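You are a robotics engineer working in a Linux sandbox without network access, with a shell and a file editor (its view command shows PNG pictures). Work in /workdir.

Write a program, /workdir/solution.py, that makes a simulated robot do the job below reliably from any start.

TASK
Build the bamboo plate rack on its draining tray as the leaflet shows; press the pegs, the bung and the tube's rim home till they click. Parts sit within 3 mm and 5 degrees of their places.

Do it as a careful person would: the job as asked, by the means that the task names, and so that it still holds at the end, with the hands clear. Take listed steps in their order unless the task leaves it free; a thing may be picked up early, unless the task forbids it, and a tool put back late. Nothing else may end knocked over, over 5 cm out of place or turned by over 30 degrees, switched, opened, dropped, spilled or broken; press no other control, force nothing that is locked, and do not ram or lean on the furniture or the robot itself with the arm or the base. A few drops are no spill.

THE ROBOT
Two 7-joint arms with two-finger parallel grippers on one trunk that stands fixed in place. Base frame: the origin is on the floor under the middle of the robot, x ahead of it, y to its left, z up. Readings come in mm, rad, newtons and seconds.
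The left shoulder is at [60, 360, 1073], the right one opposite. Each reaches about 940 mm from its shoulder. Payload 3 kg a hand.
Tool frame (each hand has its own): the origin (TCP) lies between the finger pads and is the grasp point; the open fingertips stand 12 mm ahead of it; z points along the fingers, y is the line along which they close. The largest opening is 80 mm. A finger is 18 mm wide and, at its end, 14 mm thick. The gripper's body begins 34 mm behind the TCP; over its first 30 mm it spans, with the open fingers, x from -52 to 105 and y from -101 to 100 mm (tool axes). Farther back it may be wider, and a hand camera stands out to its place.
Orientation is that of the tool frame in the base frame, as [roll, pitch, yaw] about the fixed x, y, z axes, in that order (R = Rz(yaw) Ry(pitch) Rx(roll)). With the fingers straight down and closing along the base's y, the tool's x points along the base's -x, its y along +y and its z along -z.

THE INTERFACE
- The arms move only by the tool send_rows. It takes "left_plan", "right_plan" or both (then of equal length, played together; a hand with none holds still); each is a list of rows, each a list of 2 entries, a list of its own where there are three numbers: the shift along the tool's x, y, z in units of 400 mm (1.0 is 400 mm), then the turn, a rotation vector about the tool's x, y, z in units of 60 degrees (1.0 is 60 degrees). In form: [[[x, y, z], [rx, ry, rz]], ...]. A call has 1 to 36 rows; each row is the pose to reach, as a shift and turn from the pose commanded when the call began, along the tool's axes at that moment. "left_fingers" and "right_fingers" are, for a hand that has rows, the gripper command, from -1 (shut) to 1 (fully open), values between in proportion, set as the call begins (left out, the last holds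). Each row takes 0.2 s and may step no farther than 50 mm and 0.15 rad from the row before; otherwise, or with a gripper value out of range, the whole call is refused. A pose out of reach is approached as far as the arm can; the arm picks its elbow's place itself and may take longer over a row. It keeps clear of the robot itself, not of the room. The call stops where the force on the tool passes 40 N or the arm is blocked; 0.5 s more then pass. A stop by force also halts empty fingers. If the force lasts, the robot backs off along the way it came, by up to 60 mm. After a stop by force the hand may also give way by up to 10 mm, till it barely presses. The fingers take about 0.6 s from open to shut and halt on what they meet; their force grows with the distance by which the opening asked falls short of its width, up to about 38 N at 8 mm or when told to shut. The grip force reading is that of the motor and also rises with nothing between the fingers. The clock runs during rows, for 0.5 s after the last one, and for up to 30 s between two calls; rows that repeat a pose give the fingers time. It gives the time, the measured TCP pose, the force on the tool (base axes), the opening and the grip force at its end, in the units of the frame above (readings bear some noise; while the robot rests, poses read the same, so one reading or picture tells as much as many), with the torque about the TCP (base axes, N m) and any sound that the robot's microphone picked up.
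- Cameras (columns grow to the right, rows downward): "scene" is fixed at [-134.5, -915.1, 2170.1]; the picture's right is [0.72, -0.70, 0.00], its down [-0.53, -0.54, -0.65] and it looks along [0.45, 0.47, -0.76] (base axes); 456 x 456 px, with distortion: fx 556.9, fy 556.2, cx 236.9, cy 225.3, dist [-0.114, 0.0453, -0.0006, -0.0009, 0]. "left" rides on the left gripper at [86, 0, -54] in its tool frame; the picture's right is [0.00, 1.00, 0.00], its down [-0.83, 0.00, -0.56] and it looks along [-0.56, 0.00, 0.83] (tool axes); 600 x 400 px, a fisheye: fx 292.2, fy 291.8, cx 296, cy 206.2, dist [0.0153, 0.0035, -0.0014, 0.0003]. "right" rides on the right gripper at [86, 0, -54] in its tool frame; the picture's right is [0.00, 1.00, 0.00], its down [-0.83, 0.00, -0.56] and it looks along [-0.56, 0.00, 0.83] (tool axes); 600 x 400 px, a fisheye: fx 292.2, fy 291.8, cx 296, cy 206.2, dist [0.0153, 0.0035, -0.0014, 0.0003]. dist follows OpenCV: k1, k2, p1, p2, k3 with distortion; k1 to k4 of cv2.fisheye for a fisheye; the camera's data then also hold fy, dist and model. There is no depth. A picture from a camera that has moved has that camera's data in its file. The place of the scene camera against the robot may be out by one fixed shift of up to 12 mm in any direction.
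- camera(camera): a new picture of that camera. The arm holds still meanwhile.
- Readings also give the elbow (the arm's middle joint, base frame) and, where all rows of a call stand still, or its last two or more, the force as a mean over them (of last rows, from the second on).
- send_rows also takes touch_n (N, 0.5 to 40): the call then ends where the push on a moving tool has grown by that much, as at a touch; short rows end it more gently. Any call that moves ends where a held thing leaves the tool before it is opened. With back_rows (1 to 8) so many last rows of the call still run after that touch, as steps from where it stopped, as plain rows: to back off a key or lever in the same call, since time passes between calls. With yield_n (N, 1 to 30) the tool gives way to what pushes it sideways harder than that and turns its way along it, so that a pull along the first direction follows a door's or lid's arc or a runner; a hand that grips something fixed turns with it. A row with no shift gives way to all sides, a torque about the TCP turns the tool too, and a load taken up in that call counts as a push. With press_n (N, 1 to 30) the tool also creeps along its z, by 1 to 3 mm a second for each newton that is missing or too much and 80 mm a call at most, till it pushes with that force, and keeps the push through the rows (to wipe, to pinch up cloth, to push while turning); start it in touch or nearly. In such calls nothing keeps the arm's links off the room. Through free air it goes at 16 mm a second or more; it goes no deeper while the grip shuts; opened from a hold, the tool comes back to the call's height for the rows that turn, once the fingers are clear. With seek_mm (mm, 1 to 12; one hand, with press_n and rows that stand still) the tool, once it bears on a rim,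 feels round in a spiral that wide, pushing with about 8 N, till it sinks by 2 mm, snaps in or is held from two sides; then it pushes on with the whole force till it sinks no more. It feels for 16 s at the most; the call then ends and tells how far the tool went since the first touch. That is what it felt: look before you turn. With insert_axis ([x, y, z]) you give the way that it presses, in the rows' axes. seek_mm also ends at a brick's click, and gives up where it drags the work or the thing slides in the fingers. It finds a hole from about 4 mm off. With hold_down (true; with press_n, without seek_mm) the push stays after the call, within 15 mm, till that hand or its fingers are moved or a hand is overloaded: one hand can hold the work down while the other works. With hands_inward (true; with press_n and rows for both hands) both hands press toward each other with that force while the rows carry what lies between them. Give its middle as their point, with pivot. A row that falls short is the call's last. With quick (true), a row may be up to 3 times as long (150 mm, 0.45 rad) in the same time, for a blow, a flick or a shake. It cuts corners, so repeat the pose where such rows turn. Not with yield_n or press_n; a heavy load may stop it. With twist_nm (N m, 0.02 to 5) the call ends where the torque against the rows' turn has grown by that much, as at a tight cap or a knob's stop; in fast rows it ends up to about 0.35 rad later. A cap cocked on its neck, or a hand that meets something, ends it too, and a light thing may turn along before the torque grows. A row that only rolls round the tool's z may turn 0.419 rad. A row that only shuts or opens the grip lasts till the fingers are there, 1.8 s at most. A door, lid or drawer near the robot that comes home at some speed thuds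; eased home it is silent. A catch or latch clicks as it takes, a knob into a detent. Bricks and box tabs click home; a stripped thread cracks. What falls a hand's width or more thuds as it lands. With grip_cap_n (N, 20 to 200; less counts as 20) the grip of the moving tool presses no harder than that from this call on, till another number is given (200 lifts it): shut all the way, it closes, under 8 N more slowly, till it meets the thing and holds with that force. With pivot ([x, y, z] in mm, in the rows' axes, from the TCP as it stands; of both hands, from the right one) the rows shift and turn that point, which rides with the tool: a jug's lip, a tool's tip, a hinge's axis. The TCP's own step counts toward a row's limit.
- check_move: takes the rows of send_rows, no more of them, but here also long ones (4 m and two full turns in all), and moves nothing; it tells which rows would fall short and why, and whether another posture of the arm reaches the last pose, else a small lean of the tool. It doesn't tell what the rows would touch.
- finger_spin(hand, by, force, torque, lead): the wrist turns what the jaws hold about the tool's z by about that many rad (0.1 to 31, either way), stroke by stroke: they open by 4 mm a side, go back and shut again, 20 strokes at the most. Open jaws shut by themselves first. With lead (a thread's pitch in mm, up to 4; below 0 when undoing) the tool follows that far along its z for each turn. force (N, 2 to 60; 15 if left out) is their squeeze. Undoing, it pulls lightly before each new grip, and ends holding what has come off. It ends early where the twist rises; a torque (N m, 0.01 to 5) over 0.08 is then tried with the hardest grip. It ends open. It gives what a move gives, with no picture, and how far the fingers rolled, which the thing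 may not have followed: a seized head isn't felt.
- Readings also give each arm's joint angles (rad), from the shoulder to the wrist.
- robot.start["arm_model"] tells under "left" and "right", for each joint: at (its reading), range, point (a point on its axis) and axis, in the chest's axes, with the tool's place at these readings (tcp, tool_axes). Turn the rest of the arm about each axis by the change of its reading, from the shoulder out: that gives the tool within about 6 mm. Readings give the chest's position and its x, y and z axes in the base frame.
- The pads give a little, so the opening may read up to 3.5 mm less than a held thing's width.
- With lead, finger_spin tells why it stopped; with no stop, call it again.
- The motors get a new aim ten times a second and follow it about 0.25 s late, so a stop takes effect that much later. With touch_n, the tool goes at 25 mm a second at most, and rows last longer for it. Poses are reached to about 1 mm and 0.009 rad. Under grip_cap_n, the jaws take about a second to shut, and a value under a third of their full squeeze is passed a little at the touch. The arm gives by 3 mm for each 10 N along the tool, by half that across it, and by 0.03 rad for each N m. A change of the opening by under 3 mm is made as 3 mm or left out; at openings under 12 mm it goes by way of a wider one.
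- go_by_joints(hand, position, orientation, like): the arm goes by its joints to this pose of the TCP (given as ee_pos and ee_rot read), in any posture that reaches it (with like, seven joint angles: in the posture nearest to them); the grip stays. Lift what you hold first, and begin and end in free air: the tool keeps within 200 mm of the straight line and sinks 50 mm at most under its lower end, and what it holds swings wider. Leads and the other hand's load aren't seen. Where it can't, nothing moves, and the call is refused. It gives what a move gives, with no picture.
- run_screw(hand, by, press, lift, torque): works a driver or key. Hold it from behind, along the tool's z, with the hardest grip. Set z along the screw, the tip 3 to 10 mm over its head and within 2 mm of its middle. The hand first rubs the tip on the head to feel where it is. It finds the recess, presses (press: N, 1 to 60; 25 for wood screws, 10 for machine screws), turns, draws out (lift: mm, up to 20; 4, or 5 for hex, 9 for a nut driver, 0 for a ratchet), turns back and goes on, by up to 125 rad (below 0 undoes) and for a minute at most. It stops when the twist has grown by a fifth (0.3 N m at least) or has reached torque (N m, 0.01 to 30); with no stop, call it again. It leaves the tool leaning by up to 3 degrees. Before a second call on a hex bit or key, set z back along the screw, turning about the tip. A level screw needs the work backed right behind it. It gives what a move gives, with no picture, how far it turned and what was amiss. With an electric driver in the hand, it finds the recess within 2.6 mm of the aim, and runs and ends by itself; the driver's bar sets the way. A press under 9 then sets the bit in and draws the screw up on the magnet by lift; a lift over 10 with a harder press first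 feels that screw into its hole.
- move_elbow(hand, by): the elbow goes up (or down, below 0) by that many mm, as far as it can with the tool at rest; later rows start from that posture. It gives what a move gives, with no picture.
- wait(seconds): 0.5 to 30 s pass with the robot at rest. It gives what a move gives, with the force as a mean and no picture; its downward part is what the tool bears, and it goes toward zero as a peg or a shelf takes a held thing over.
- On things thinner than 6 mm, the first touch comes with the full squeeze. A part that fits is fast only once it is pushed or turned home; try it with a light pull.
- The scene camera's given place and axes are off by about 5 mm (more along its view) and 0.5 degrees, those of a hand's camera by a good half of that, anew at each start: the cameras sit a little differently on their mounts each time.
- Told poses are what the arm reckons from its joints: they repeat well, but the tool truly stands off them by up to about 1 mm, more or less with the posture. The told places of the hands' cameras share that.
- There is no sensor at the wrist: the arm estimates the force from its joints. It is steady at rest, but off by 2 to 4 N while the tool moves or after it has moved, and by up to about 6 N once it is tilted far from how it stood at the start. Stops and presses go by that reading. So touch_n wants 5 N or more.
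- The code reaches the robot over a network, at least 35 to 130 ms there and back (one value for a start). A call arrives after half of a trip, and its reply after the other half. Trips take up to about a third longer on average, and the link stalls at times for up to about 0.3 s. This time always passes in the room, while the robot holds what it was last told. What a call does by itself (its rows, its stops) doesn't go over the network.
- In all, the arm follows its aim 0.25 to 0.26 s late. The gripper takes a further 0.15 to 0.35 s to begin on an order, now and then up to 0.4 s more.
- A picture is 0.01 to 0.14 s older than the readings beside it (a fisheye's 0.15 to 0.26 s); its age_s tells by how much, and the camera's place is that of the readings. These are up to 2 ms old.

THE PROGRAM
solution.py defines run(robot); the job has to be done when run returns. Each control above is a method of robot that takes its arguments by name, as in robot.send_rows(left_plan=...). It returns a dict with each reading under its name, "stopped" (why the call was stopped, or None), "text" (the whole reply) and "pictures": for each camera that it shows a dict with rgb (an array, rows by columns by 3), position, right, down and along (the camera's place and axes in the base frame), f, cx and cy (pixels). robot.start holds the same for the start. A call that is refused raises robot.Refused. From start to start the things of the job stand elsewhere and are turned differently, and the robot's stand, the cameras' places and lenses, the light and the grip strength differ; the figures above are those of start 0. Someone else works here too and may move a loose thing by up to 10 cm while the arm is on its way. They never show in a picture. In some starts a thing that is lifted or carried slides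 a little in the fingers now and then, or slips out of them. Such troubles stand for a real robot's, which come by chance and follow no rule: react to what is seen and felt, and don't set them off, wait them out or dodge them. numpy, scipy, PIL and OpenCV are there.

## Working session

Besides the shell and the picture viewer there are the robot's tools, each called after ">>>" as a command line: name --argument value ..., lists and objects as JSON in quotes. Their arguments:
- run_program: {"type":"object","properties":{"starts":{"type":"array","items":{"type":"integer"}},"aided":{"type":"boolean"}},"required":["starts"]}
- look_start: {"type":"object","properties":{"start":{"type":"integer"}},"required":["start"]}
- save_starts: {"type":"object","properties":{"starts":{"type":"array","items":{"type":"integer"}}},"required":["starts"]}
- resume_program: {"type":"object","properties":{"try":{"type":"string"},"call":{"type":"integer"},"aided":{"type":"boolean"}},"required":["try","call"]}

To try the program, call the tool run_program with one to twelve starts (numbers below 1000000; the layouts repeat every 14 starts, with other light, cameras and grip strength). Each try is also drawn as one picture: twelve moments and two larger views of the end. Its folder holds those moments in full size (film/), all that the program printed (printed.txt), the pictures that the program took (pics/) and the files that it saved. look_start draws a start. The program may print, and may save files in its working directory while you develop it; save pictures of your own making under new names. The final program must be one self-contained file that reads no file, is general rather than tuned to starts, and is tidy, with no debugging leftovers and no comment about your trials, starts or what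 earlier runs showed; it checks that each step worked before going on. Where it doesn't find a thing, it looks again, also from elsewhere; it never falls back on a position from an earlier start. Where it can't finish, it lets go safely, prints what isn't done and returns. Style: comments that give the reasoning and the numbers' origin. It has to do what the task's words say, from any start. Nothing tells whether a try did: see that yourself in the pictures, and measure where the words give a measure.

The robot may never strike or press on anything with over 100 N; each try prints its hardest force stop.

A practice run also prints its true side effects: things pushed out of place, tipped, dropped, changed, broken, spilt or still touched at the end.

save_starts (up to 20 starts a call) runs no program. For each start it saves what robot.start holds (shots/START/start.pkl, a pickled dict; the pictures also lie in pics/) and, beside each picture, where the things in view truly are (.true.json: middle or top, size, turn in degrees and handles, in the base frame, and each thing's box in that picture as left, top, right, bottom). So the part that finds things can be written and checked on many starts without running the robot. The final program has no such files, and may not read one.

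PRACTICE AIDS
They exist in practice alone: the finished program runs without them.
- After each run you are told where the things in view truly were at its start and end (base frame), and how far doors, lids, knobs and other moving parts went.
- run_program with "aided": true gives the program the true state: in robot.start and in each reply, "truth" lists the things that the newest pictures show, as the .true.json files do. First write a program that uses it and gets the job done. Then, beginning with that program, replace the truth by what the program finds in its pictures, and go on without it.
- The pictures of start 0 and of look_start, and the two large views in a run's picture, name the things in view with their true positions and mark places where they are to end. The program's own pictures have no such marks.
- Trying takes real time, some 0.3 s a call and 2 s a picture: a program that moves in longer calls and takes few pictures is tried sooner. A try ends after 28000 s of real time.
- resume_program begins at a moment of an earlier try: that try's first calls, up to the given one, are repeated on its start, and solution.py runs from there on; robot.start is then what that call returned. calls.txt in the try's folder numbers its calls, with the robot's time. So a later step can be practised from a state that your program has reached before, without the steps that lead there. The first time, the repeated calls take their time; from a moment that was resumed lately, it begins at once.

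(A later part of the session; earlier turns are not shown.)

```bash
cd /workdir && wc -l src/*.py && cat mk.sh && cat src/f_job.py
```

```text
   362 src/a_shapes.py
   306 src/b_vision.py
   163 src/c_search.py
   129 src/c_trace.py
   181 src/d_arm.py
   337 src/e_plan.py
   571 src/f_job.py
  2049 total
#!/bin/sh
# build solution.py from the sources, plus an optional trial tail
cd /workdir; cat src/*.py > solution.py; for f in "$@"; do cat $f >> solution.py; done; python3 -m py_compile solution.py


# ----------------------------------------------------------------------------
# The job.
# ----------------------------------------------------------------------------

COUNTS = {"tube": 1, "holder": 1, "rail": 2, "foot": 2, "bung": 1, "rim": 1, "sieve": 1}
PRESSED = ("bung", "peg", "rim")
HEADROOM = 18.0  # over all things on a way; a part may slide some 10 mm down in the fingers
MOST_MOVES, MOST_TROUBLES = 16, 6  # for one part; righting it alone may take four moves


def note(*words):
    pass


def miss_of(pose, goal):
    """Shift (mm) and turn (degrees) from a pose to its goal, in the goal's axes."""
    twist = to_twist(inverse(goal) @ pose)
    return twist[:3], np.degrees(twist[3:])


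def strays_by(part, seat):
    """How far a part's edges lie from where they would in the seat, whichever way round it fits."""
    return np.abs(distance_to(seat, part.points) - distance_to(part, part.points)).max()


class Job:
    def __init__(self, robot):
        self.link = Link(robot)
        self.arms = [Arm(self.link, side) for side in ("left", "right")]
        self.scene, self.tray, self.table = [], None, None
        self.working = None  # the arm that is not parked
        self.load = None  # the part in its fingers
        self.load_gap, self.hold = None, None  # their gap, and the tool in the part's frame, as known without a picture
        self.columns = {}  # of each peg in the holder
        self.clicked = set()

    def all_but(self, *things):
        return [thing for thing in self.scene if not set(things) & set(thing.lineage())]

    # -- moving about ---------------------------------------------------------

    def room_on(self, arm, way):
        """The least room that the hand and its load have at each of these poses."""
        points, way, things = hand_points(arm.gap), np.array(way), self.all_but(self.load)
        if self.load:
            points = np.vstack([points, apply(self.load.local, self.load.shape.points[::4])])
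        world = apply_all(way, points)
        return np.min([clearance(world, 0, things), clearance(arm.posture(way)[3], WRIST_RADIUS, things),
                       world[..., 2].min(axis=1) - TABLE_Z], axis=0)

    def cleared(self, arm, way):
        """The poses, kept within reach and raised where they would pass too near to anything."""
        for _ in range(30):
            way = [arm.within_reach(tool) for tool in way]
            lack = HEADROOM - self.room_on(arm, way)
            if lack.max() <= 0:
                break
            lifts = ndimage.maximum_filter1d(np.where(lack > 0, lack + 5, 0), 3)
            way = [raised(tool, lift) for tool, lift in zip(way, lifts)]
        return way

    def carrying_way(self, arm, start, goal):
        """A load goes low, round tall things rather than over them, and well inside the table's edge."""
        low, ways = min(start[2, 3], goal[2, 3]), []
        aside = unit(np.cross(UP, (goal - start)[:3, 3]))
        for bulge in (0, -70, 70, -140, 140, -220, 220):
            way = [start] + arm.line(start, goal, step=20 / (1 + abs(bulge) / 250))
            way = [raised(shifted(tool, bulge * np.sin(angle) * aside), (low - tool[2, 3]) * (0 < angle < np.pi))
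                   for tool, angle in zip(way, np.linspace(0, np.pi, len(way)))]
            way = np.array(self.cleared(arm, way))
            way[:, 2, 3] = ndimage.grey_closing(way[:, 2, 3], 7, mode="nearest")  # no short dips
            middles = (way @ self.load.local @ pose_of(self.load.shape.middle))[:, :3, 3]
            risks = 50 + way[:, 2, 3] - low + 5 * np.maximum(70 - inside(self.table, middles), 0)
            ways.append((np.linalg.norm(np.diff(middles[:, :2], axis=0), axis=1) @ risks[1:], list(way)))
            if risks.max() < 90 and not bulge:
                break
        return min(ways, key=lambda entry: entry[0])[1]

    def travel(self, arm, goal, opening=None):
        """Up, across and down."""
        if self.working not in (None, arm):  # one hand works at a time
            self.park(self.working)
        self.working, start = arm, arm.aim
        if self.load:
            # The first stretch is slow and straight up, out of whatever the part stands in.
            lifted = raised(start, np.clip(HEADROOM - self.room_on(arm, [start])[0], 0, HEADROOM))
            way = arm.line(start, lifted, 6) + arm.through([lifted] + self.carrying_way(arm, lifted, goal) + [goal], 24)
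        else:
            way = [start] + arm.line(start, goal)
            if np.linalg.norm((goal - start)[:2, 3]) > 60:  # over everything, wherever it may have been moved to
                way = [raised(tool, max(TABLE_Z + 150 - tool[2, 3], 0)) for tool in way]
            way = self.cleared(arm, way)
            way = arm.line(start, way[0], 25) + arm.through(way, 45) + arm.line(way[-1], goal, 25)
        self.go(arm, way, opening=opening, settle=2)

    def feel(self, arm, way, **options):
        """A move that may end early, at a touch; tells why it did."""
        stopped = arm.follow(way, **options)
        if self.load and arm.gap < self.load_gap - 5:
            part, self.load = self.load, None
            part.attach(None)
            part.pose = rested(part.kind, part.pose)
            note("SLIPPED", part.kind, part.middle)
            raise Trouble(f"the {part.kind} slipped out of the fingers")
        return stopped

    def go(self, arm, way, **options):
        """A move that has to arrive."""
        stopped = self.feel(arm, way, **options)
        shift, turn = miss_of(arm.tool, way[-1])
        if stopped or np.linalg.norm(shift) > 6 or np.linalg.norm(turn) > 3:
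            raise Trouble(stopped or "the arm fell short of its way")

    def rise(self, arm, by, step=23):
        self.feel(arm, arm.line(arm.aim, raised(arm.aim, by), step), settle=2)

    def park(self, arm):
        """High over the table's end: clear of the other arm, and far enough out not to fold over the shoulder."""
        self.travel(arm, tool_pose((660, arm.sign * 500, 990), 0))
        if arm.twisted:
            arm.untwist()
        self.working = None

    # -- looking --------------------------------------------------------------

    def overview(self, shift, close_up):
        """Pictures of the whole table from above and, with close_up, of its middle from three sides."""
        views = [(720, 470, 1010, -180, 34), (720, 260, 1010, -180, 34), (690, 50, 1010, -180, 34)]
        views += [(720, 40, 880, yaw, 0) for yaw in (-180, -90, 0)] * close_up
        pictures = []
        for arm, (x, y, z, yaw, tilt) in itertools.product(self.arms, views):
            view = tool_pose((x + shift[0], arm.sign * (y + shift[1]), z), arm.sign * yaw, tilt)
            self.travel(arm, self.cleared(arm, [view])[0], FULL_OPENING)
            pictures.append(arm.picture())
        return pictures

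    def survey(self):
        """Find everything and calibrate the cameras; if something is missing, look again from elsewhere."""
        for arm in self.arms:
            self.park(arm)
        for shift in ((0, 0), (-70, 70), (30, -50)):
            missing = self.take_stock(self.overview(shift, close_up=True))
            if not missing:
                return
            self.scene = []
        raise Trouble(f"the {missing} is nowhere to be seen")

    def take_stock(self, pictures):
        """Build the scene from the pictures; returns the kind of the first thing that they don't show."""
        self.tray = Thing("tray", np.eye(4))
        self.scene = [self.tray]
        if not search(pictures, self.tray, self.scene, candidates=2):
            return "tray"
        self.calibrate(pictures, (10, 6, 4, 3))
        self.table = find_table(pictures)
        self.scene += filter(None, [find_leaflet(pictures)])
        for kind, count in COUNTS.items():
            for _ in range(count):
                thing = Thing(kind, np.eye(4))
                self.scene.append(thing)
                for index, at in enumerate(HOLDER_HOLES if kind == "holder" else []):
                    self.scene.append(Thing("peg", pose_of((*at, PEG_IN_HOLDER)), parent=thing))
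                    self.columns[self.scene[-1]] = index // 2
                if not search(pictures, thing, self.scene, self.table):
                    return kind
        self.calibrate(pictures, (4, 3, 2.5))
        note("surveyed", "all", pictures[-1])
        return None

    def calibrate(self, pictures, reaches):
        things = [lying_flat(thing) for thing in self.scene if thing.parent is None and thing.kind != "leaflet"]
        mounts = [Unknown(arm.mount, (3, 3, 5), 0.4, np.eye(4)) for arm in self.arms]
        fit(pictures, things + mounts + [swaying(picture) for picture in pictures], self.scene, reaches)

    def refit(self, pictures, thing):
        """Fit a thing at rest, with all that sits in it, to near pictures; tells whether it is there.

        It is first taken to be where it was: a wide search can lock on to shading in a poorly seen direction.
        """
        before = thing.pose
        guesses = [Guess(before, lambda: [lying_flat(thing, 1.5, 0.7)], (9, 5, 3), 0),
                   Guess(before, lambda: [lying_flat(thing, 10, 10)], (24, 12, 6, 3), 0.1)]
        there = best_fit(pictures, thing, self.scene, guesses, enough=0.8, within=2.0) >= 0.5
        if not there:
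            thing.pose = before
        note("refit", thing.kind, there, miss_of(thing.pose, before), pictures[-1])
        return there

    def still_there(self, arm, thing):
        """A near look before a grasp."""
        expected, base = thing.middle, thing.lineage()[-1]
        if not self.refit([arm.picture()], base) or np.linalg.norm(thing.middle - expected) > 6:
            raise Trouble(f"the {base.kind} is not where it was", base)

    def look_round(self, centre):
        """Four pictures of a place, with the camera looking straight down from 260 mm and from four sides."""
        arm = self.working if abs(centre[1]) < 150 else self.arms[int(centre[1] < 0)]
        pictures = []
        for dx, dy in ((10, 0), (-70, 120), (-160, 0), (-70, -120)):
            view = tool_pose((centre[0] + dx, centre[1] + dy, TABLE_Z + 170), 180, 34)
            self.travel(arm, self.cleared(arm, [view])[0], FULL_OPENING)
            pictures.append(arm.picture())
            note("round", "view", pictures[-1])
        return pictures

    def find_in(self, pictures, thing, centre):
        if thing.kind not in GRIPS:
            return search(pictures, thing, self.scene, self.table)
        place = Thing(thing.kind, thing.pose, parent=thing.parent)
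        if not locate(pictures, thing, self.scene, self.table, centre):
            return False
        if thing.parent and strays_by(thing, place) < 2.5:
            thing.pose = place.pose
        else:
            thing.attach(None)
        return True

    def find_again(self, thing):
        """Find a thing anew, and whatever near it may have been knocked; failing that, search the whole table."""
        centre = thing.middle
        for last_try in (False, True):
            pictures = self.look_round(centre)
            near = [other for other in self.all_but(thing) if other.parent is None and other.kind != "leaflet"
                    and distance_to(other, centre) < 80]
            lost = [other for other in near if not self.refit(pictures, other)] + [thing]
            # The largest first, or a foot might be taken for a part of a rail. Till then the rest explain nothing.
            lost.sort(key=lambda other: -other.shape.radius)
            scene, found = self.scene, set()
            for index, other in enumerate(lost):
                self.scene = [entry for entry in scene if not set(lost[index + 1:]) & set(entry.lineage())]
                if self.find_in(pictures, other, centre):
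                    found.add(other)
            self.scene = scene
            note("found", thing.kind, [(other.kind, other in found) for other in lost], thing.middle, thing.pose[2, :3], pictures[-1])
            if thing in found:
                return
            if last_try:
                raise Trouble(f"the {thing.kind} is nowhere to be seen")
            pictures = self.overview((0, 0), close_up=False)
            if thing.kind in GRIPS:
                _, pose = Trace(pictures, thing.kind, self.all_but(thing), self.table, AREA).take_best()
                centre = apply(pose, thing.shape.middle)
            elif search(pictures, thing, self.scene, self.table):
                centre = thing.middle

    def refit_load(self, picture):
        """Fit the held part, which may have slid down in the fingers or, if it is a bar, swung about the pads."""
        part, tool = self.load, picture.tool
        gripped = tool @ inverse(self.hold)
        slides = (0,) if part.kind in ("peg", "bung") else (0, 5, 10, 15)  # these two show too little of a slide
        swings = (0, -6, 6, -12, 12) if part.kind in BARS else (0,)
        guesses = [Guess(raised(tool @ pose_of(pitch=swing) @ inverse(self.hold), -slide),
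                         lambda: [pinched(part, tool), swaying(picture)], (8, 4, 3), 0.04 * bool(slide or swing))
                   for slide in slides for swing in swings]
        share = best_fit([picture], part, self.scene, guesses, enough=0.8 if swings[1:] else np.inf)
        note("held", part.kind, share, miss_of(part.pose, gripped), picture)
        if share < 0.3:
            part.pose = gripped

    def sight(self, picture, seat):
        """Fit the held part and its seat in one picture, so that the camera's errors cancel."""
        part = self.load
        before = part.pose, seat.pose
        loose = (2.0, 2.0, 2.0) if part.kind in BARS else (2.0, 2.0, 0.3)
        unknowns = [swaying(picture), Unknown(part, loose, 1.0, pose_of(part.pose[:3, 3]))]
        unknowns += [lying_flat(thing, 1.0, 0.5) for thing in seat.lineage()[1:]]
        fit([picture], unknowns, self.scene, (8, 4, 3, 2.5))
        note("sight", part.kind, miss_of(part.pose, before[0]), miss_of(seat.pose, before[1]),
             agreement([picture], part, self.scene), agreement([picture], self.tray, self.scene), picture)

    def check_seated(self, arm, part):
        """A picture has to show a part in the place where it was let go."""
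        picture, place = arm.picture(), part.local.copy()
        self.refit([picture], self.tray)
        unknowns = [swaying(picture), lying_flat(self.tray, 3, 2), lying_flat(part, 1.5, 1, 1.5, 1.5)]
        fit([picture], unknowns, self.scene, (6, 3, 2.5))
        share, seen = agreement([picture], part, self.scene)[0], inverse(place) @ part.local
< truncated lines 292-296 >
...oes not sit right")
        part.local = place @ pose_of((*seen[:2, 3], 0), yaw_of(seen))

    # -- handling -------------------------------------------------------------

    def grasp(self, arm, tool, width):
        self.go(arm, arm.line(arm.aim, raised(tool, 32), step=10))
        self.feel(arm, arm.line(arm.aim, tool, step=4), touch_n=10)
        if np.linalg.norm((arm.tool - tool)[:3, 3]) > 3:
            raise Trouble("something is in the way of the fingers")
        arm.set_fingers(0)
        note("gripped", arm.gap, miss_of(arm.tool, tool))
        if not width - 3.5 < arm.gap < width + 2:  # the pads give by up to 3.5 mm
            arm.set_fingers(min(width + 16, FULL_OPENING))
            raise Trouble("the fingers did not close on what they should")

    def take(self, part, plan):
        arm = plan.arm
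        if arm.twisted:
            self.park(arm)
        self.travel(arm, raised(part.pose @ plan.pick @ plan.hold, LOOK_HEIGHT), plan.width + GRIPS[part.kind].play)
        self.still_there(arm, part)
        self.grasp(arm, part.pose @ plan.pick @ plan.hold, plan.width)
        part.pose = part.pose @ plan.pick
        part.attach(arm)
        self.load, self.load_gap, self.hold = part, arm.gap, inverse(part.local)

    def tool_for(self, plan, height, askew=0.0):
        """The tool pose that holds the load this high above where it is to be let go."""
        return raised(release_pose(plan.goal), height) @ pose_of(yaw=askew) @ plan.put @ inverse(self.load.local)

    def height_over(self, plan):
        return (self.load.pose - release_pose(plan.goal) @ plan.put)[2, 3]

    def let_go(self, plan):
        part, self.load = self.load, None
        part.attach(plan.goal.parent)
        part.pose = plan.goal.pose
        plan.arm.set_fingers(plan.width + GRIPS[part.kind].play)
        self.rise(plan.arm, LOOK_HEIGHT)

    def set_down(self, plan):
        """Lower the load till it touches the table."""
        arm = plan.arm
        self.travel(arm, self.tool_for(plan, 24))
        self.refit_load(arm.picture())
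        self.go(arm, arm.line(arm.aim, self.tool_for(plan, 14), step=5))
        self.feel(arm, arm.line(arm.aim, self.tool_for(plan, 4), step=3)
                  + arm.line(self.tool_for(plan, 4), self.tool_for(plan, -8), step=1.2), touch_n=6)
        note("down", self.load.kind, self.height_over(plan), miss_of(self.load.pose, plan.goal.pose))
        self.let_go(plan)

    def viewpoint(self, plan):
        """A pose beside the seat from which a picture tells most about both the load and the seat."""
        arm, part, seat = plan.arm, self.load, plan.goal
        # The arm ignores turns under half a degree, so a bar arrives turned by more and is then turned true.
        above = self.tool_for(plan, GRIPS[part.kind].entry + 24, askew=1.5 * (part.kind in BARS))
        views = [shifted(above, 30 * (seat.pose @ pose_of(yaw=angle))[:3, 0])
                 for angle in ((90, 270) if part.kind in BARS else range(0, 360, 45))]
        costs = []
        for view, room, reach in zip(views, self.room_on(arm, views), arm.posture(np.array(views))[0]):
            picture, load = arm.last_picture.foreseen(view), Thing(part.kind, view @ part.local)
            scene = self.all_but(part) + [load]
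            doubts = (doubt(picture, pinched(load, view), scene, load.pose[:3, 3]),
                      doubt(picture, lying_flat(seat.parent, 3, 1), scene, seat.pose[:3, 3]))
            note("   view", doubts, room, reach)
            costs.append(np.log(np.hypot(*doubts)) - min(room, HEADROOM) / 10 - min(reach, 30) / 20)
        return views[np.argmin(costs)]

    def take_aim(self, plan):
        """Find how the load sits in the fingers, and how its seat lies to it."""
        arm, part, seat = plan.arm, self.load, plan.goal
        self.travel(arm, self.viewpoint(plan))
        picture = arm.picture()
        if not self.refit([picture], self.tray):
            raise Trouble("the tray is not where it was", self.tray)
        self.refit_load(picture)
        self.sight(picture, seat)
        # The height in the fingers is known better from the grasp than from a picture, unless the part has slid.
        slide = (arm.tool @ inverse(self.hold) @ pose_of(part.shape.middle))[2, 3] - part.middle[2]
        if abs(slide) < 3:
            part.pose = raised(part.pose, slide)
        entry = GRIPS[part.kind].entry
        self.go(arm, arm.line(arm.aim, self.tool_for(plan, entry + 24), step=12))
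        if part.kind not in BARS:  # these fit more tightly
            self.feel(arm, arm.line(arm.aim, self.tool_for(plan, entry + 8), step=4), settle=2, touch_n=10)
            self.sight(arm.picture(), seat)

    def tap(self, plan, offset):
        """Lower the load till it touches, this far off the seat's middle; returns its height."""
        arm, entry = plan.arm, GRIPS[self.load.kind].entry
        above = shifted(self.tool_for(plan, entry + 3), offset)
        clear = raised(arm.aim, max(above[2, 3] - arm.aim[2, 3], 0))
        if not self.feel(arm, arm.line(arm.aim, clear, 4) + arm.line(clear, above, 4), settle=1, touch_n=12):
            arm.aim = arm.tool  # what the joints' friction has left undone is added to the next rows
            self.feel(arm, arm.line(above, raised(above, -entry - 7), step=1.1), touch_n=7)
        note("tap", self.load.kind, self.height_over(plan), offset[:2], (self.load.pose - release_pose(plan.goal) @ plan.put)[:2, 3])
        return self.height_over(plan)

    def press(self, plan):
        """Press the load home, no harder than it takes: pegs click at 15 N, bung and rim at 24 to 34 N."""
        arm, part = plan.arm, self.load
        for force in (15, 24, 34):
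            # The arm gives by 0.3 mm a newton, and the stop comes a quarter of a second late.
            depth = max(self.height_over(plan), 0) + 0.6 * force + 3
            self.feel(arm, arm.line(arm.aim, raised(arm.aim, -depth), step=1.2), touch_n=force)
            note("pressed", part.kind, force, self.height_over(plan), self.link.clicks)
            if self.link.clicks:
                self.clicked.add(part)
                return True
            if part.kind == "peg" and self.height_over(plan) < 1.5:  # in a hole that is not its own
                return True
        return False

    def has_slid(self, above):
        """Take in that the load touched this much higher than it should have; tells whether that calls for a new look."""
        self.load.pose, self.hold = raised(self.load.pose, -above), raised(self.hold, above)
        return abs(above) > 2.5

    def probe(self, plan, taps):
        """Lower the load into its seat. Where it lands on the edge, lift it and try a little aside.

        Tapping drags nothing along and can't lever the part round in the pads, as feeling along the edge could.
        """
        kind, entry = self.load.kind, GRIPS[self.load.kind].entry
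        # A first tap on the rail's top, beside the hole, tells how far down a peg reaches.
        if kind == "peg" and self.has_slid(self.tap(plan, 6 * plan.goal.parent.pose[:3, 1]) - entry):
            return False
        for count in range(taps):
            # A sunflower spiral, as close as the seats are wide: they take a part that is up to 0.8 mm off.
            offset = pose_of(yaw=137.5 * count)[:3, 0] * np.sqrt(count) * 0.75
            height = self.tap(plan, offset)
            if height > entry + 2.5:
                return not self.has_slid(height - entry)
            if (height < entry - 2.8 and self.press(plan)) if kind in PRESSED else height < min(entry / 2, 4.5):
                return True
        return False

    def insert(self, plan):
        self.link.clicks = 0
        for taps in (6, 10, 16, 24):
            self.take_aim(plan)
            if self.probe(plan, taps):
                return
            self.rise(plan.arm, GRIPS[self.load.kind].entry + 10 - self.height_over(plan), step=6)
        raise Trouble(f"the {self.load.kind} does not go in")

    def settle_sieve(self, arm, sieve):
        """The sieve can hardly be seen in the socket, so shut fingers press it down and feel how high it lies."""
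        depth = apply(arm.tool, hand_points(0))[:, 2].min() - sieve.pose[2, 3] - SIEVE_HEIGHT
        bottom = raised(arm.tool, -depth)
        self.go(arm, arm.line(arm.aim, raised(bottom, 25), step=6), opening=0, settle=3)
        self.feel(arm, arm.line(arm.aim, raised(bottom, -8), step=1.5), touch_n=10)
        height = (arm.tool - bottom)[2, 3]
        note("poked", height)
        self.rise(arm, LOOK_HEIGHT)
        if abs(height) > 2.5:
            raise Trouble("the sieve does not lie at the bottom of the socket")

    def pull_tray(self, seat):
        """Slide the tray nearer by its wall."""
        cost, arm, hold, shift = plan_pull(self.arms, self.tray, seat, self.scene, self.table)
        note("pull", cost, arm.side if arm else None, shift, hold[:3, 3] if arm else None)
        if cost >= reach_cost(self.arms, seat):
            return
        self.travel(arm, raised(self.tray.pose @ hold, LOOK_HEIGHT), WALL_OPENING)
        self.still_there(arm, self.tray)
        self.grasp(arm, self.tray.pose @ hold, WALL_WIDTH)
        self.feel(arm, arm.line(arm.aim, shifted(arm.aim, shift), step=4), touch_n=15)
        self.tray.pose = shifted(self.tray.pose, (arm.tool - self.tray.pose @ hold)[:3, 3] * [1, 1, 0])
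        arm.set_fingers(WALL_OPENING)
        self.rise(arm, LOOK_HEIGHT)
        self.still_there(arm, self.tray)

    def empty_hand(self, whim=0.0):
        """Set aside what the hand holds, and lift the hand clear."""
        if self.load:
            plan = plan_aside(self.arms, self.load, self.all_but(self.load), self.table, whim)
            if not plan.arm:
                raise Trouble(f"there is no room to put the {self.load.kind} down")
            self.set_down(plan)
        elif self.working:
            self.rise(self.working, LOOK_HEIGHT)

    # -- the leaflet's steps --------------------------------------------------

    def advance(self, part, plan):
        """One move of a part; tells whether it now sits in its seat."""
        note("plan", part.kind, plan.arm.side, plan.cost, plan.arm.angles(part.pose @ plan.pick @ plan.hold),
             plan.arm.angles(plan.goal.pose @ plan.put @ plan.hold), plan.hold[:3, 3], plan.goal.middle, plan.goal.pose[2, :3], plan.goal.parent is not None)
        self.take(part, plan)
        if plan.goal.parent is None:
            self.set_down(plan)
            return False
        self.insert(plan)
        self.let_go(plan)
        if part.kind == "sieve":
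            self.settle_sieve(plan.arm, part)
        elif part.kind not in PRESSED:  # for those the click and the depth have told
            self.check_seated(plan.arm, part)
        return True

    def install(self, seat, parts):
        """Bring one of the parts to the seat, and return it. After any trouble: empty the hand, look, start afresh."""
        troubles, part, doubtful = 0, None, None
        for _ in range(MOST_MOVES):
            whim = 0.5 * max(troubles - 1, 0)
            try:
                if doubtful:
                    self.empty_hand(whim)
                    self.find_again(doubtful)
                    doubtful = None
                    if part and part.kind not in PRESSED and strays_by(part, seat) < 2.5:
                        part.attach(seat.parent)
                        return part
                if reach_cost(self.arms, seat) > 1.5:
                    self.pull_tray(seat)
                plans = {part: plan_step(self.arms, part, seat, self.scene, self.table, whim) for part in parts}
                part = min(plans, key=lambda part: plans[part].cost)
                if not plans[part].arm:
                    raise Trouble(f"no hand can take the {part.kind}")
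                parts = [part]
                if self.advance(part, plans[part]):
                    return part
            except Trouble as trouble:
                note("TROUBLE", trouble)
                troubles += 1
                if troubles > MOST_TROUBLES:
                    raise
                doubtful = trouble.thing or doubtful or part or self.tray
        raise Trouble(f"the {seat.kind} can't be brought to its place")

    def loose(self, kind):
        return [thing for thing in self.all_but(self.tray) if thing.kind == kind]

    def mount(self, kind, base, local):
        return self.install(Thing(kind, base.pose @ local, parent=base), self.loose(kind))

    def fill(self, rail):
        """Press five pegs home. A peg clicks in one hole only and slides through freely in the others.

        The holder keeps them in the order of the holes, but neither it nor the rail shows from which end.
        So a peg that stays silent is moved on, and each click or silence tells more about the order.
        """
        seats = [Thing("peg", rail.pose @ pose_of((x, 0, RAIL_HEIGHT - TENON)), parent=rail) for x in HOLE_XS]
        orders, silent, stray = [seats, seats[::-1]], set(), None
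        free = sorted(seats, key=lambda seat: -np.linalg.norm(seat.middle - self.arms[1].shoulder))
        while free:
            pairs = [(seat, peg) for seat in free for peg in ([stray] if stray else self.loose("peg"))
                     if (seat, peg) not in silent]
            pairs = [(seat, peg) for seat, peg in pairs
                     if any(order[self.columns[peg]] is seat for order in orders)] or pairs
            if not pairs:
                raise Trouble("a peg clicks in none of the free holes")
            seat = pairs[0][0]
            peg = self.install(seat, [peg for other, peg in pairs if other is seat])
            clicked = peg in self.clicked
            note("PEG", self.columns[peg], seats.index(seat), clicked)
            orders = [order for order in orders if (order[self.columns[peg]] is seat) == clicked]
            stray = None if clicked else peg
            if clicked:
                free.remove(seat)
            else:
                silent.add((seat, peg))

    def build(self):
        tray = self.tray
        self.mount("bung", tray, pose_of((*BOSS_AT, BOSS_TOP - BUNG_STEM)))
        for x in FOOT_XS:
            self.mount("foot", tray, pose_of((x, 0, TRAY_FLOOR), 90))
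        height = TRAY_FLOOR + FOOT_NOTCH_FLOOR - RAIL_NOTCH
        for rail in [self.mount("rail", tray, pose_of((RAIL_X, y, height))) for y in RAIL_YS]:
            self.fill(rail)
        self.mount("sieve", tray, pose_of((*SOCKET_AT, TRAY_FLOOR)))
        tube = self.mount("tube", tray, pose_of((*SOCKET_AT, TRAY_FLOOR + SIEVE_HEIGHT)))
        along = yaw_of(tray.pose) - yaw_of(tube.pose)
        self.mount("rim", tube, pose_of((0, 0, TUBE_HEIGHT - RIM_SKIRT), along))


def run(robot):
    job = Job(robot)
    try:
        job.survey()
        job.build()
        job.park(job.working)
        print("DONE")
    except Trouble as trouble:
        print("Not finished:", trouble)
```

```bash
cd /workdir && sed -n 285,300p src/f_job.py; cat src/e_plan.py
```

```text
        part.local = place @ pose_of((*seen[:2, 3], 0), yaw_of(seen))

    # -- handling -------------------------------------------------------------

    def grasp(self, arm, tool, width):
        self.go(arm, arm.line(arm.aim, raised(tool, 32), step=10))
        self.feel(arm, arm.line(arm.aim, tool, step=4), touch_n=10)
        if np.linalg.norm((arm.tool - tool)[:3, 3]) > 3:
            raise Trouble("something is in the way of the fingers")
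        arm.set_fingers(0)
        note("gripped", arm.gap, miss_of(arm.tool, tool))
        if not width - 3.5 < arm.gap < width + 2:  # the pads give by up to 3.5 mm
            arm.set_fingers(min(width + 16, FULL_OPENING))
            raise Trouble("the fingers did not close on what they should")

    def take(self, part, plan):


# ----------------------------------------------------------------------------
# Planning: which hand takes a part, and how, so that it can also put it down.
# ----------------------------------------------------------------------------

# width: across the jaws; play: how much wider they open on the way in and out; tip: of the fingers above the part's
# underside; period: the turn after which it fits its seat again; entry: how far it sinks into the seat before release.
Grip = namedtuple("Grip", "width play tip period entry")
GRIPS = {
    "foot": Grip(20.0, 18.0, 8.0, 180, BRACKET_TOP - TRAY_FLOOR),
    "rail": Grip(22.0, 20.0, 6.0, 180, FOOT_HEIGHT - FOOT_NOTCH_FLOOR + RAIL_NOTCH),
    "peg": Grip(13.0, 8.0, 50.0, 15, TENON),
    "bung": Grip(21.0, 17.0, 9.5, 15, BUNG_STEM),
    "sieve": Grip(54.0, 14.0, 4.0, 15, 3.0),
    "tube": Grip(54.0, 18.0, 80.0, 15, SOCKET_TOP - TRAY_FLOOR - SIEVE_HEIGHT),
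    "rim": Grip(59.6, 14.4, 2.0, 180, RIM_SKIRT),
}
# The fingers don't fit into the socket beside the sieve, so it sinks the rest of the way by itself.
SIEVE_FALL = SOCKET_TOP - TRAY_FLOOR - GRIPS["sieve"].entry
TILTS = (0.0, 20.0, 27.0, 34.0, 40.0, 45.0)
MOST_TILT = 53.0  # beyond it the hand's body meets the table
LOOK_HEIGHT = 45.0  # of the tool above a grasp, for the picture before it
DETOUR = 2.0  # the cost of putting a part down on the way and taking it anew

# hold: the tool in the part's frame; pick and put: how the part leans in the jaws, from how it lay and from its goal.
Plan = namedtuple("Plan", "cost arm hold width pick goal put")
NO_PLAN = Plan(np.inf, *[None] * 6)


def cheapest(plans):
    return min([NO_PLAN, *plans], key=lambda plan: plan.cost)


def shortfall(value, least, wish):
    """0 at the wish and above, 1 at the least that will do, endless below it."""
    return np.where(value < least, np.inf, np.maximum((wish - value) / (wish - least), 0) ** 2)


def rate_hand(tools, opening, scene):
    """How tight the room is for the hand at each of these poses."""
    points = hand_points(opening)
    world, is_tip = apply_all(tools, points), points[:, 2] > -10
    tips, body = world[:, is_tip], world[:, ~is_tip]
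    # The fingertips work close to what carries the part, whose place is known best.
    fixed = [thing for thing in scene if thing.lineage()[-1].kind == "tray" and thing.kind != "peg"]
    near = np.minimum(clearance(tips, 0, fixed, 1.0), tips[..., 2].min(axis=1) - TABLE_Z)
    room = np.min([clearance(tips, 0, [thing for thing in scene if thing not in fixed], 12.0),
                   clearance(body, 2, scene, 12.0), body[..., 2].min(axis=1) - TABLE_Z], axis=0)
    return np.where((near < 0.5) | (-tools[:, 2, 2] < np.cos(np.radians(MOST_TILT))), np.inf, shortfall(room, 2.5, 12))


def rate(arm, tools, opening, scene):
    """How awkward each tool pose is for the arm, among these things."""
    shape, tools = tools.shape[:-2], tools.reshape(-1, 4, 4)
    cost = np.zeros(len(tools))
    for poses in (raised(tools, LOOK_HEIGHT), tools):
        reach, bend, roll, balls = arm.posture(poses)
        cost = np.maximum(cost, shortfall(reach, 4, 30) + shortfall(bend, 5, 15) + shortfall(roll, 22, 45))
    able = np.isfinite(cost)
    cost[able] += (rate_hand(tools[able], opening, scene)
                   + shortfall(clearance(balls[able], WRIST_RADIUS, scene, 12.0), 2.5, 12))
    return cost.reshape(shape)


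def rate_own_room(kind, holds, wish):
    """How near the hand's body comes to the part that it holds."""
    points = hand_points(GRIPS[kind].width)
    return shortfall(clearance(apply_all(holds, points[points[:, 2] < -30]), 0, [Thing(kind, np.eye(4))]), 3, wish)


def resting_places(kind, posture, yaws, scene, table):
    """Free places on the table for a part in this posture, and how cramped or near the edge each is."""
    spots = itertools.product(range(540, 861, 40), range(-560, 561, 40), yaws)
    places = np.array([pose_of((x, y, 0), yaw) for x, y, yaw in spots]) @ posture
    points = SHAPES[kind].points
    points = apply_all(places, points[::len(points) // 40])
    costs = shortfall(clearance(points, 0, scene, 130.0), 22, 130) + shortfall(inside(table, points).min(axis=1), 20, 130)
    return places[np.isfinite(costs)], costs[np.isfinite(costs)]


# -- upright parts ------------------------------------------------------------


def tip_depth(tilt):
    """How far the fingers' lowest corner (12 mm ahead, 9 mm aside) lies under the TCP."""
    return 12 * np.cos(np.radians(tilt)) + 9 * np.abs(np.sin(np.radians(tilt)))


@functools.cache
def holds_of(kind):
    """Tool poses in the part's frame (by yaw, then all the rest), and how much less good each is."""
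    offsets = np.arange(-90, 91, 15) if kind == "rail" else (-62, -15, 0, 15, 62) if kind == "foot" else [0]
    choices = list(itertools.product(TILTS, offsets))
    holds = np.array([tool_pose((offset, 0, GRIPS[kind].tip + tip_depth(tilt)), 0, tilt) for tilt, offset in choices])
    costs = np.array([0.3 * (tilt / 45) ** 2 + 0.5 * (offset / 90) ** 2 for tilt, offset in choices])
    turns = np.array([pose_of(yaw=yaw) for yaw in range(0, 360, 180 if kind in BARS else 15)])
    return turns[:, None] @ holds, costs + rate_own_room(kind, holds, 6)


def rolls_of(kind):
    """A bar at the end of the reach may be taken or set down leaning; 12 degrees gain 40 mm and still fit."""
    angles = (0, -6, 6, -12, 12) if kind in BARS else (0,)
    rolls = [pose_of((0, 0, 3 + 10 * abs(np.sin(np.radians(angle)))), roll=angle) @ pose_of((0, 0, -3))
             for angle in angles]
    return np.array(rolls), np.abs(angles) / 10


def rate_holds(arm, kind, pose, holds, scene):
    """The cost of each hold on a part at this pose, and the best roll for it."""
    rolls, costs = rolls_of(kind)
    rated = rate(arm, pose @ rolls[:, None, None] @ holds, GRIPS[kind].width + GRIPS[kind].play, scene)
    rated += costs[:, None, None]
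    return rated.min(axis=0), rolls[rated.argmin(axis=0)]


def rate_picks(arms, kind, pose, scene, whim=0.0):
    """For each arm and hold, the cost of taking a part from this pose, and the roll to take it with."""
    holds, costs = holds_of(kind)
    rated = {arm: rate_holds(arm, kind, pose, holds, scene) for arm in arms}
    return {arm: (picks + costs + whim * RANDOM.random(picks.shape), rolls) for arm, (picks, rolls) in rated.items()}


def release_pose(goal):
    return raised(goal.pose, SIEVE_FALL * (goal.kind == "sieve" and goal.parent is not None))


def rate_puts(arms, goal, scene):
    """The same for setting a part down."""
    return {arm: rate_holds(arm, goal.kind, release_pose(goal), holds_of(goal.kind)[0], scene) for arm in arms}


def combine(part, picks, goal, puts):
    """The best plan from these costs. The part may arrive turned by any multiple of its period."""
    holds, grip, plans = holds_of(part.kind)[0], GRIPS[part.kind], []
    for arm, turn in itertools.product(picks, range(0, 360, grip.period)):
        put_costs, put_rolls = (np.roll(values, -turn * len(holds) // 360, axis=0) for values in puts[arm])
        spin = pose_of(yaw=turn)
        total = picks[arm][0] + put_costs + abs(wrapped(yaw_of(goal.pose @ spin) - yaw_of(part.pose))) / 5000
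        best = np.unravel_index(total.argmin(), total.shape)
        plans.append(Plan(total[best], arm, holds[best], grip.width, picks[arm][1][best],
                          Thing(part.kind, goal.pose @ spin, parent=goal.parent), inverse(spin) @ put_rolls[best] @ spin))
    return cheapest(plans)


def plan_move(arms, part, seat, scene, table, whim):
    """How to take an upright part, and where to: its seat, or a resting place if no one hold serves both ends."""
    kind = part.kind
    picks, puts = rate_picks(arms, kind, part.pose, scene, whim), rate_puts(arms, seat, scene)
    best = combine(part, picks, seat, puts)
    least = DETOUR + sum(min(costs.min() for costs, _ in rated.values()) for rated in (picks, puts))
    if kind == "peg" or best.cost <= least:  # a peg does not stand safely by itself
        return best
    yaws = range(0, 180, 30) if kind in BARS else range(0, 180, 60) if kind == "rim" else (0,)
    places, _ = resting_places(kind, raised(np.eye(4), TABLE_Z), yaws, scene, table)
    # Both arms reach best in the middle of the table's near side.
    for pose in sorted(places, key=lambda pose: np.hypot(pose[0, 3] - 500, pose[1, 3]))[:60]:
        rest = Thing(kind, pose)
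        first = combine(part, picks, rest, rate_puts(arms, rest, scene))
        if first.cost + DETOUR < best.cost:
            second = combine(rest, rate_picks(arms, kind, pose, scene), seat, puts)
            best = cheapest([best, first._replace(cost=first.cost + DETOUR + second.cost)])
    return best


# -- fallen parts -------------------------------------------------------------
# Near the table the hand can tilt by some 45 degrees either way about the line that the jaws close along,
# but hardly at all about any other. So a part is righted by quarter turns about that line.

PAD = np.array(list(itertools.product(range(-7, 8, 2), [0], range(-10, 11, 2))), float)  # 2 mm inside its edges


def turns_to_go(kind, pose):
    """How many quarter turns a part is from upright; a bar on its side or back has to go by way of its end."""
    along, _, up = pose[2, :3]
    half_way = abs(along) > 0.7 if kind in BARS else up > -0.7
    return 0 if up > 0.7 else 1 if half_way else 2


def laid(kind, closing):
    """The part's pose with its middle at the origin, its axis along x, and this direction in it along y."""
    pose, axis = np.eye(4), AXES[kind]
    closing = unit(closing - axis * (closing @ axis))
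    pose[:3, :3] = axis, closing, np.cross(axis, closing)
    return pose @ pose_of(-SHAPES[kind].middle)


def closings_of(part):
    """The directions in a part that the jaws could close along, as it lies."""
    up = part.pose[2, :3]
    if part.kind in BARS:
        return [direction for direction in np.vstack([np.eye(3)[1:], -np.eye(3)[1:]]) if abs(direction @ up) < 0.75]
    angles = np.arctan2(up[1], up[0]) + np.radians(np.arange(0, 360, 30))
    return [direction for direction in np.c_[np.cos(angles), np.sin(angles), 0 * angles] if abs(direction @ up) < 0.1]


def pinches(kind, closing, width, pose):
    """The holds along this closing direction that clear the table at this pose, and how poorly each holds."""
    frame, half = laid(kind, closing), np.ptp(SHAPES[kind].points @ AXES[kind]) / 2
    step = max(3, half / 6)
    spots = itertools.product(np.arange(-6, 7) * step, [0], range(-15, 16, 3))
    spots = np.array([pose_of(spot) for spot in spots])
    holds = inverse(frame) @ spots[:, None] @ np.array([tool_pose((0, 0, 0), 0, tilt) for tilt in range(0, 360, 5)])
    holds = holds[-(pose @ holds)[..., 2, 2] > np.cos(np.radians(MOST_TILT))]
    part = Thing(kind, np.eye(4))
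    touch = np.all([distance_to(part, apply_all(holds, PAD + (0, side * (width / 2 - 0.1), 0))) < 0.01
                    for side in (-1, 1)], axis=0)
    # A long patch in the middle of the pads holds best, and best of all near the part's middle.
    shares = touch / np.maximum(touch.sum(axis=1, keepdims=True), 1)
    centres = shares @ PAD
    length = np.sqrt(12 * np.maximum(shares @ np.sum(PAD ** 2, axis=1) - np.sum(centres ** 2, axis=1), 0))
    costs = (shortfall(length, 5, 18) + 0.5 * np.sum(centres ** 2, axis=1) / 10 ** 2
             + 0.5 * ((frame @ holds)[:, 0, 3] / 90) ** 2)
    holds, costs = holds[np.isfinite(costs)], costs[np.isfinite(costs)]
    costs += 2 * rate_own_room(kind, holds, 18)  # the hand must not brush a bar that stands on its end
    able = np.isfinite(costs + rate_hand(pose @ holds, width + GRIPS[kind].play, []))
    return holds[able], costs[able]


def postures_of(kind, closing):
    """Each way to set a part down over the origin with this direction level: its pose, its lean, and the cost."""
    shape = SHAPES[kind]
    for quarter in range(4):
        pose = rested(kind, pose_of(pitch=90 * quarter) @ laid(kind, closing))
        # A small, low part rights itself from a lean; the bung, which tips soonest, from 24 degrees.
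        squat = kind not in BARS + ("peg",) and np.ptp(apply(pose, shape.points)[:, 2]) < 25
        for lean in (0, -6, 6, -12, 12) if squat else (0,):
            leaning = rested(kind, turned(pose, pose_of(pitch=lean), (0, 0, TABLE_Z)))
            yield pose, inverse(pose) @ leaning, 2 * DETOUR * turns_to_go(kind, pose) + abs(lean) / 20


def turns_of(part):
    """Each way to close the jaws on a part: width, the lean they give it, holds, and the postures to leave it in.

    With each posture come its lean and the cost of each hold, as far as the table alone decides that.
    """
    kind = part.kind
    for closing in closings_of(part):
        width = np.ptp(part.shape.points @ closing) if kind in BARS else GRIPS[kind].width
        direction = part.pose[:3, :3] @ closing
        # The jaws may close level on a bar that leans sideways; they turn it as they do.
        slope = np.arcsin(direction[2])
        for angle in (0, slope) if abs(slope) > 0.05 else (0,):
            pose = turned(part.pose, from_twist(np.r_[0, 0, 0, angle * unit(np.cross(UP, direction))]), part.middle)
            holds, costs = pinches(kind, closing, width, pose)
            if len(holds):
                yield width, inverse(part.pose) @ pose, holds, [
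                    (posture, lean, costs + 2 * abs(angle) + cost
                     + rate_hand(posture @ lean @ holds, width + GRIPS[kind].play, []))
                    for posture, lean, cost in postures_of(kind, closing)]


def find_rest(arms, plan, part, scene, table, whim):
    """Complete a plan, whose goal is as yet a posture over the origin, with a roomy place near by."""
    kind, opening = part.kind, plan.width + GRIPS[part.kind].play
    places, costs = resting_places(kind, plan.goal.pose, range(0, 360, 30), scene, table)
    costs += np.linalg.norm(places[:, :2, 3] - part.middle[:2], axis=1) / 600 + whim * RANDOM.random(len(costs))
    costs += rate(plan.arm, places @ plan.put @ plan.hold, opening, scene)
    if not np.isfinite(costs).any():
        return NO_PLAN
    best = np.argsort(costs)[:300]
    places, costs, to_go = places[best], costs[best], turns_to_go(kind, plan.goal.pose)
    if to_go:  # a hand has to be able to turn it further from there
        onward = [holds[rated.argmin()] for _, _, holds, endings in turns_of(plan.goal) for posture, _, rated in endings
                  if turns_to_go(kind, posture) < to_go and np.isfinite(rated).any()]
        costs += np.min([costs + np.inf] + [rate(arm, places @ hold, opening, scene) for arm in arms for hold in onward], axis=0)
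    return plan._replace(cost=plan.cost + costs.min(), goal=Thing(kind, places[costs.argmin()]))


def plan_turn(arms, part, scene, table, whim):
    """Take a part however it lies, and set it down in the open, a quarter turn nearer to upright if that can be."""
    plans = {}
    for (width, pick, holds, endings), arm in itertools.product(turns_of(part), arms):
        picks = rate(arm, part.pose @ pick @ holds, width + GRIPS[part.kind].play, scene)
        picks += whim * RANDOM.random(len(picks))
        for posture, lean, costs in endings:
            best = (picks + costs).argmin()
            plan = Plan(picks[best] + costs[best], arm, holds[best], width, pick, Thing(part.kind, posture), lean)
            key = arm, turns_to_go(part.kind, posture)
            plans[key] = cheapest([plans.get(key, NO_PLAN), plan])
    best = NO_PLAN
    for plan in sorted(plans.values(), key=lambda plan: plan.cost):
        if plan.cost < best.cost:
            best = cheapest([best, find_rest(arms, plan, part, scene, table, whim)])
    return best


def plan_aside(arms, part, scene, table, whim):
    """Where to set down a part that is already in the hand."""
    arm, hold = part.parent, inverse(part.local)
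    closing = np.round(hold[:3, 1]) if part.kind in BARS else hold[:3, 1]
    plans = [Plan(cost, arm, hold, arm.gap, None, Thing(part.kind, posture), lean)
             for posture, lean, cost in postures_of(part.kind, closing)]
    return cheapest(find_rest(arms, plan, part, scene, table, whim) for plan in plans)


def plan_step(arms, part, seat, scene, table, whim):
    """The next move that brings a part nearer to its seat. With whim, chance varies the choice of hold."""
    scene = [thing for thing in scene if thing is not part]
    plan = NO_PLAN if turns_to_go(part.kind, part.pose) else plan_move(arms, part, seat, scene, table, whim)
    return plan if plan.arm else plan_turn(arms, part, scene, table, whim)


# -- the tray -----------------------------------------------------------------

WALL_WIDTH, WALL_OPENING = 3.0, 16.0


def wall_holds():
    """Pinches of the tray's wall away from brackets, boss and socket, the fingertips 1.5 mm over its floor."""
    x, y = np.array(TRAY_HALF) - WALL_WIDTH / 2
    spots = [(along, sign * y, 0) for along in (-90, -40, 10) for sign in (-1, 1)] + [(-x, 0, 90), (x, -20, 90)]
    return np.array([tool_pose((x, y, TRAY_FLOOR + 1.5 + tip_depth(tilt)), yaw + turn, tilt)
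                     for (x, y, yaw), turn, tilt in itertools.product(spots, (0, 180), (0, 20, 34))])


def reach_cost(arms, seat, shift=(0, 0, 0)):
    """How awkward a seat is by its distance alone."""
    moved = Thing(seat.kind, shifted(seat.pose, shift), parent=seat.parent)
    return min(costs.min() for costs, _ in rate_puts(arms, moved, []).values())


def plan_pull(arms, tray, seat, scene, table):
    """A short, free slide of the tray that brings the seat into reach: cost, arm, tool pose and shift."""
    others = [thing for thing in scene if tray not in thing.lineage()]
    tools, pulls = tray.pose @ wall_holds(), [(np.inf, None, None, None)]
    for length, heading in itertools.product((20, 32, 44, 60, 80), range(120, 241, 15)):
        shift = apply(pose_of(yaw=heading), (length, 0, 0))
        on_way = [Thing("tray", shifted(tray.pose, share * shift)) for share in (0.5, 1)]
        if inside(table, on_way[-1].points).min() < 5 or any(overlaps(thing, others, depth=-4.0) for thing in on_way):
            continue
        cost = reach_cost(arms, seat, shift) + (length / 60) ** 2
        for arm in arms if cost < min(pull[0] for pull in pulls) else ():
            rated = rate(arm, tools, WALL_OPENING, [thing for thing in scene if thing is not tray])
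            rated = np.maximum(rated, rate(arm, shifted(tools, shift), WALL_OPENING, others))
            pulls.append((cost + rated.min(), arm, wall_holds()[rated.argmin()], shift))
    return min(pulls, key=lambda pull: pull[0])
```

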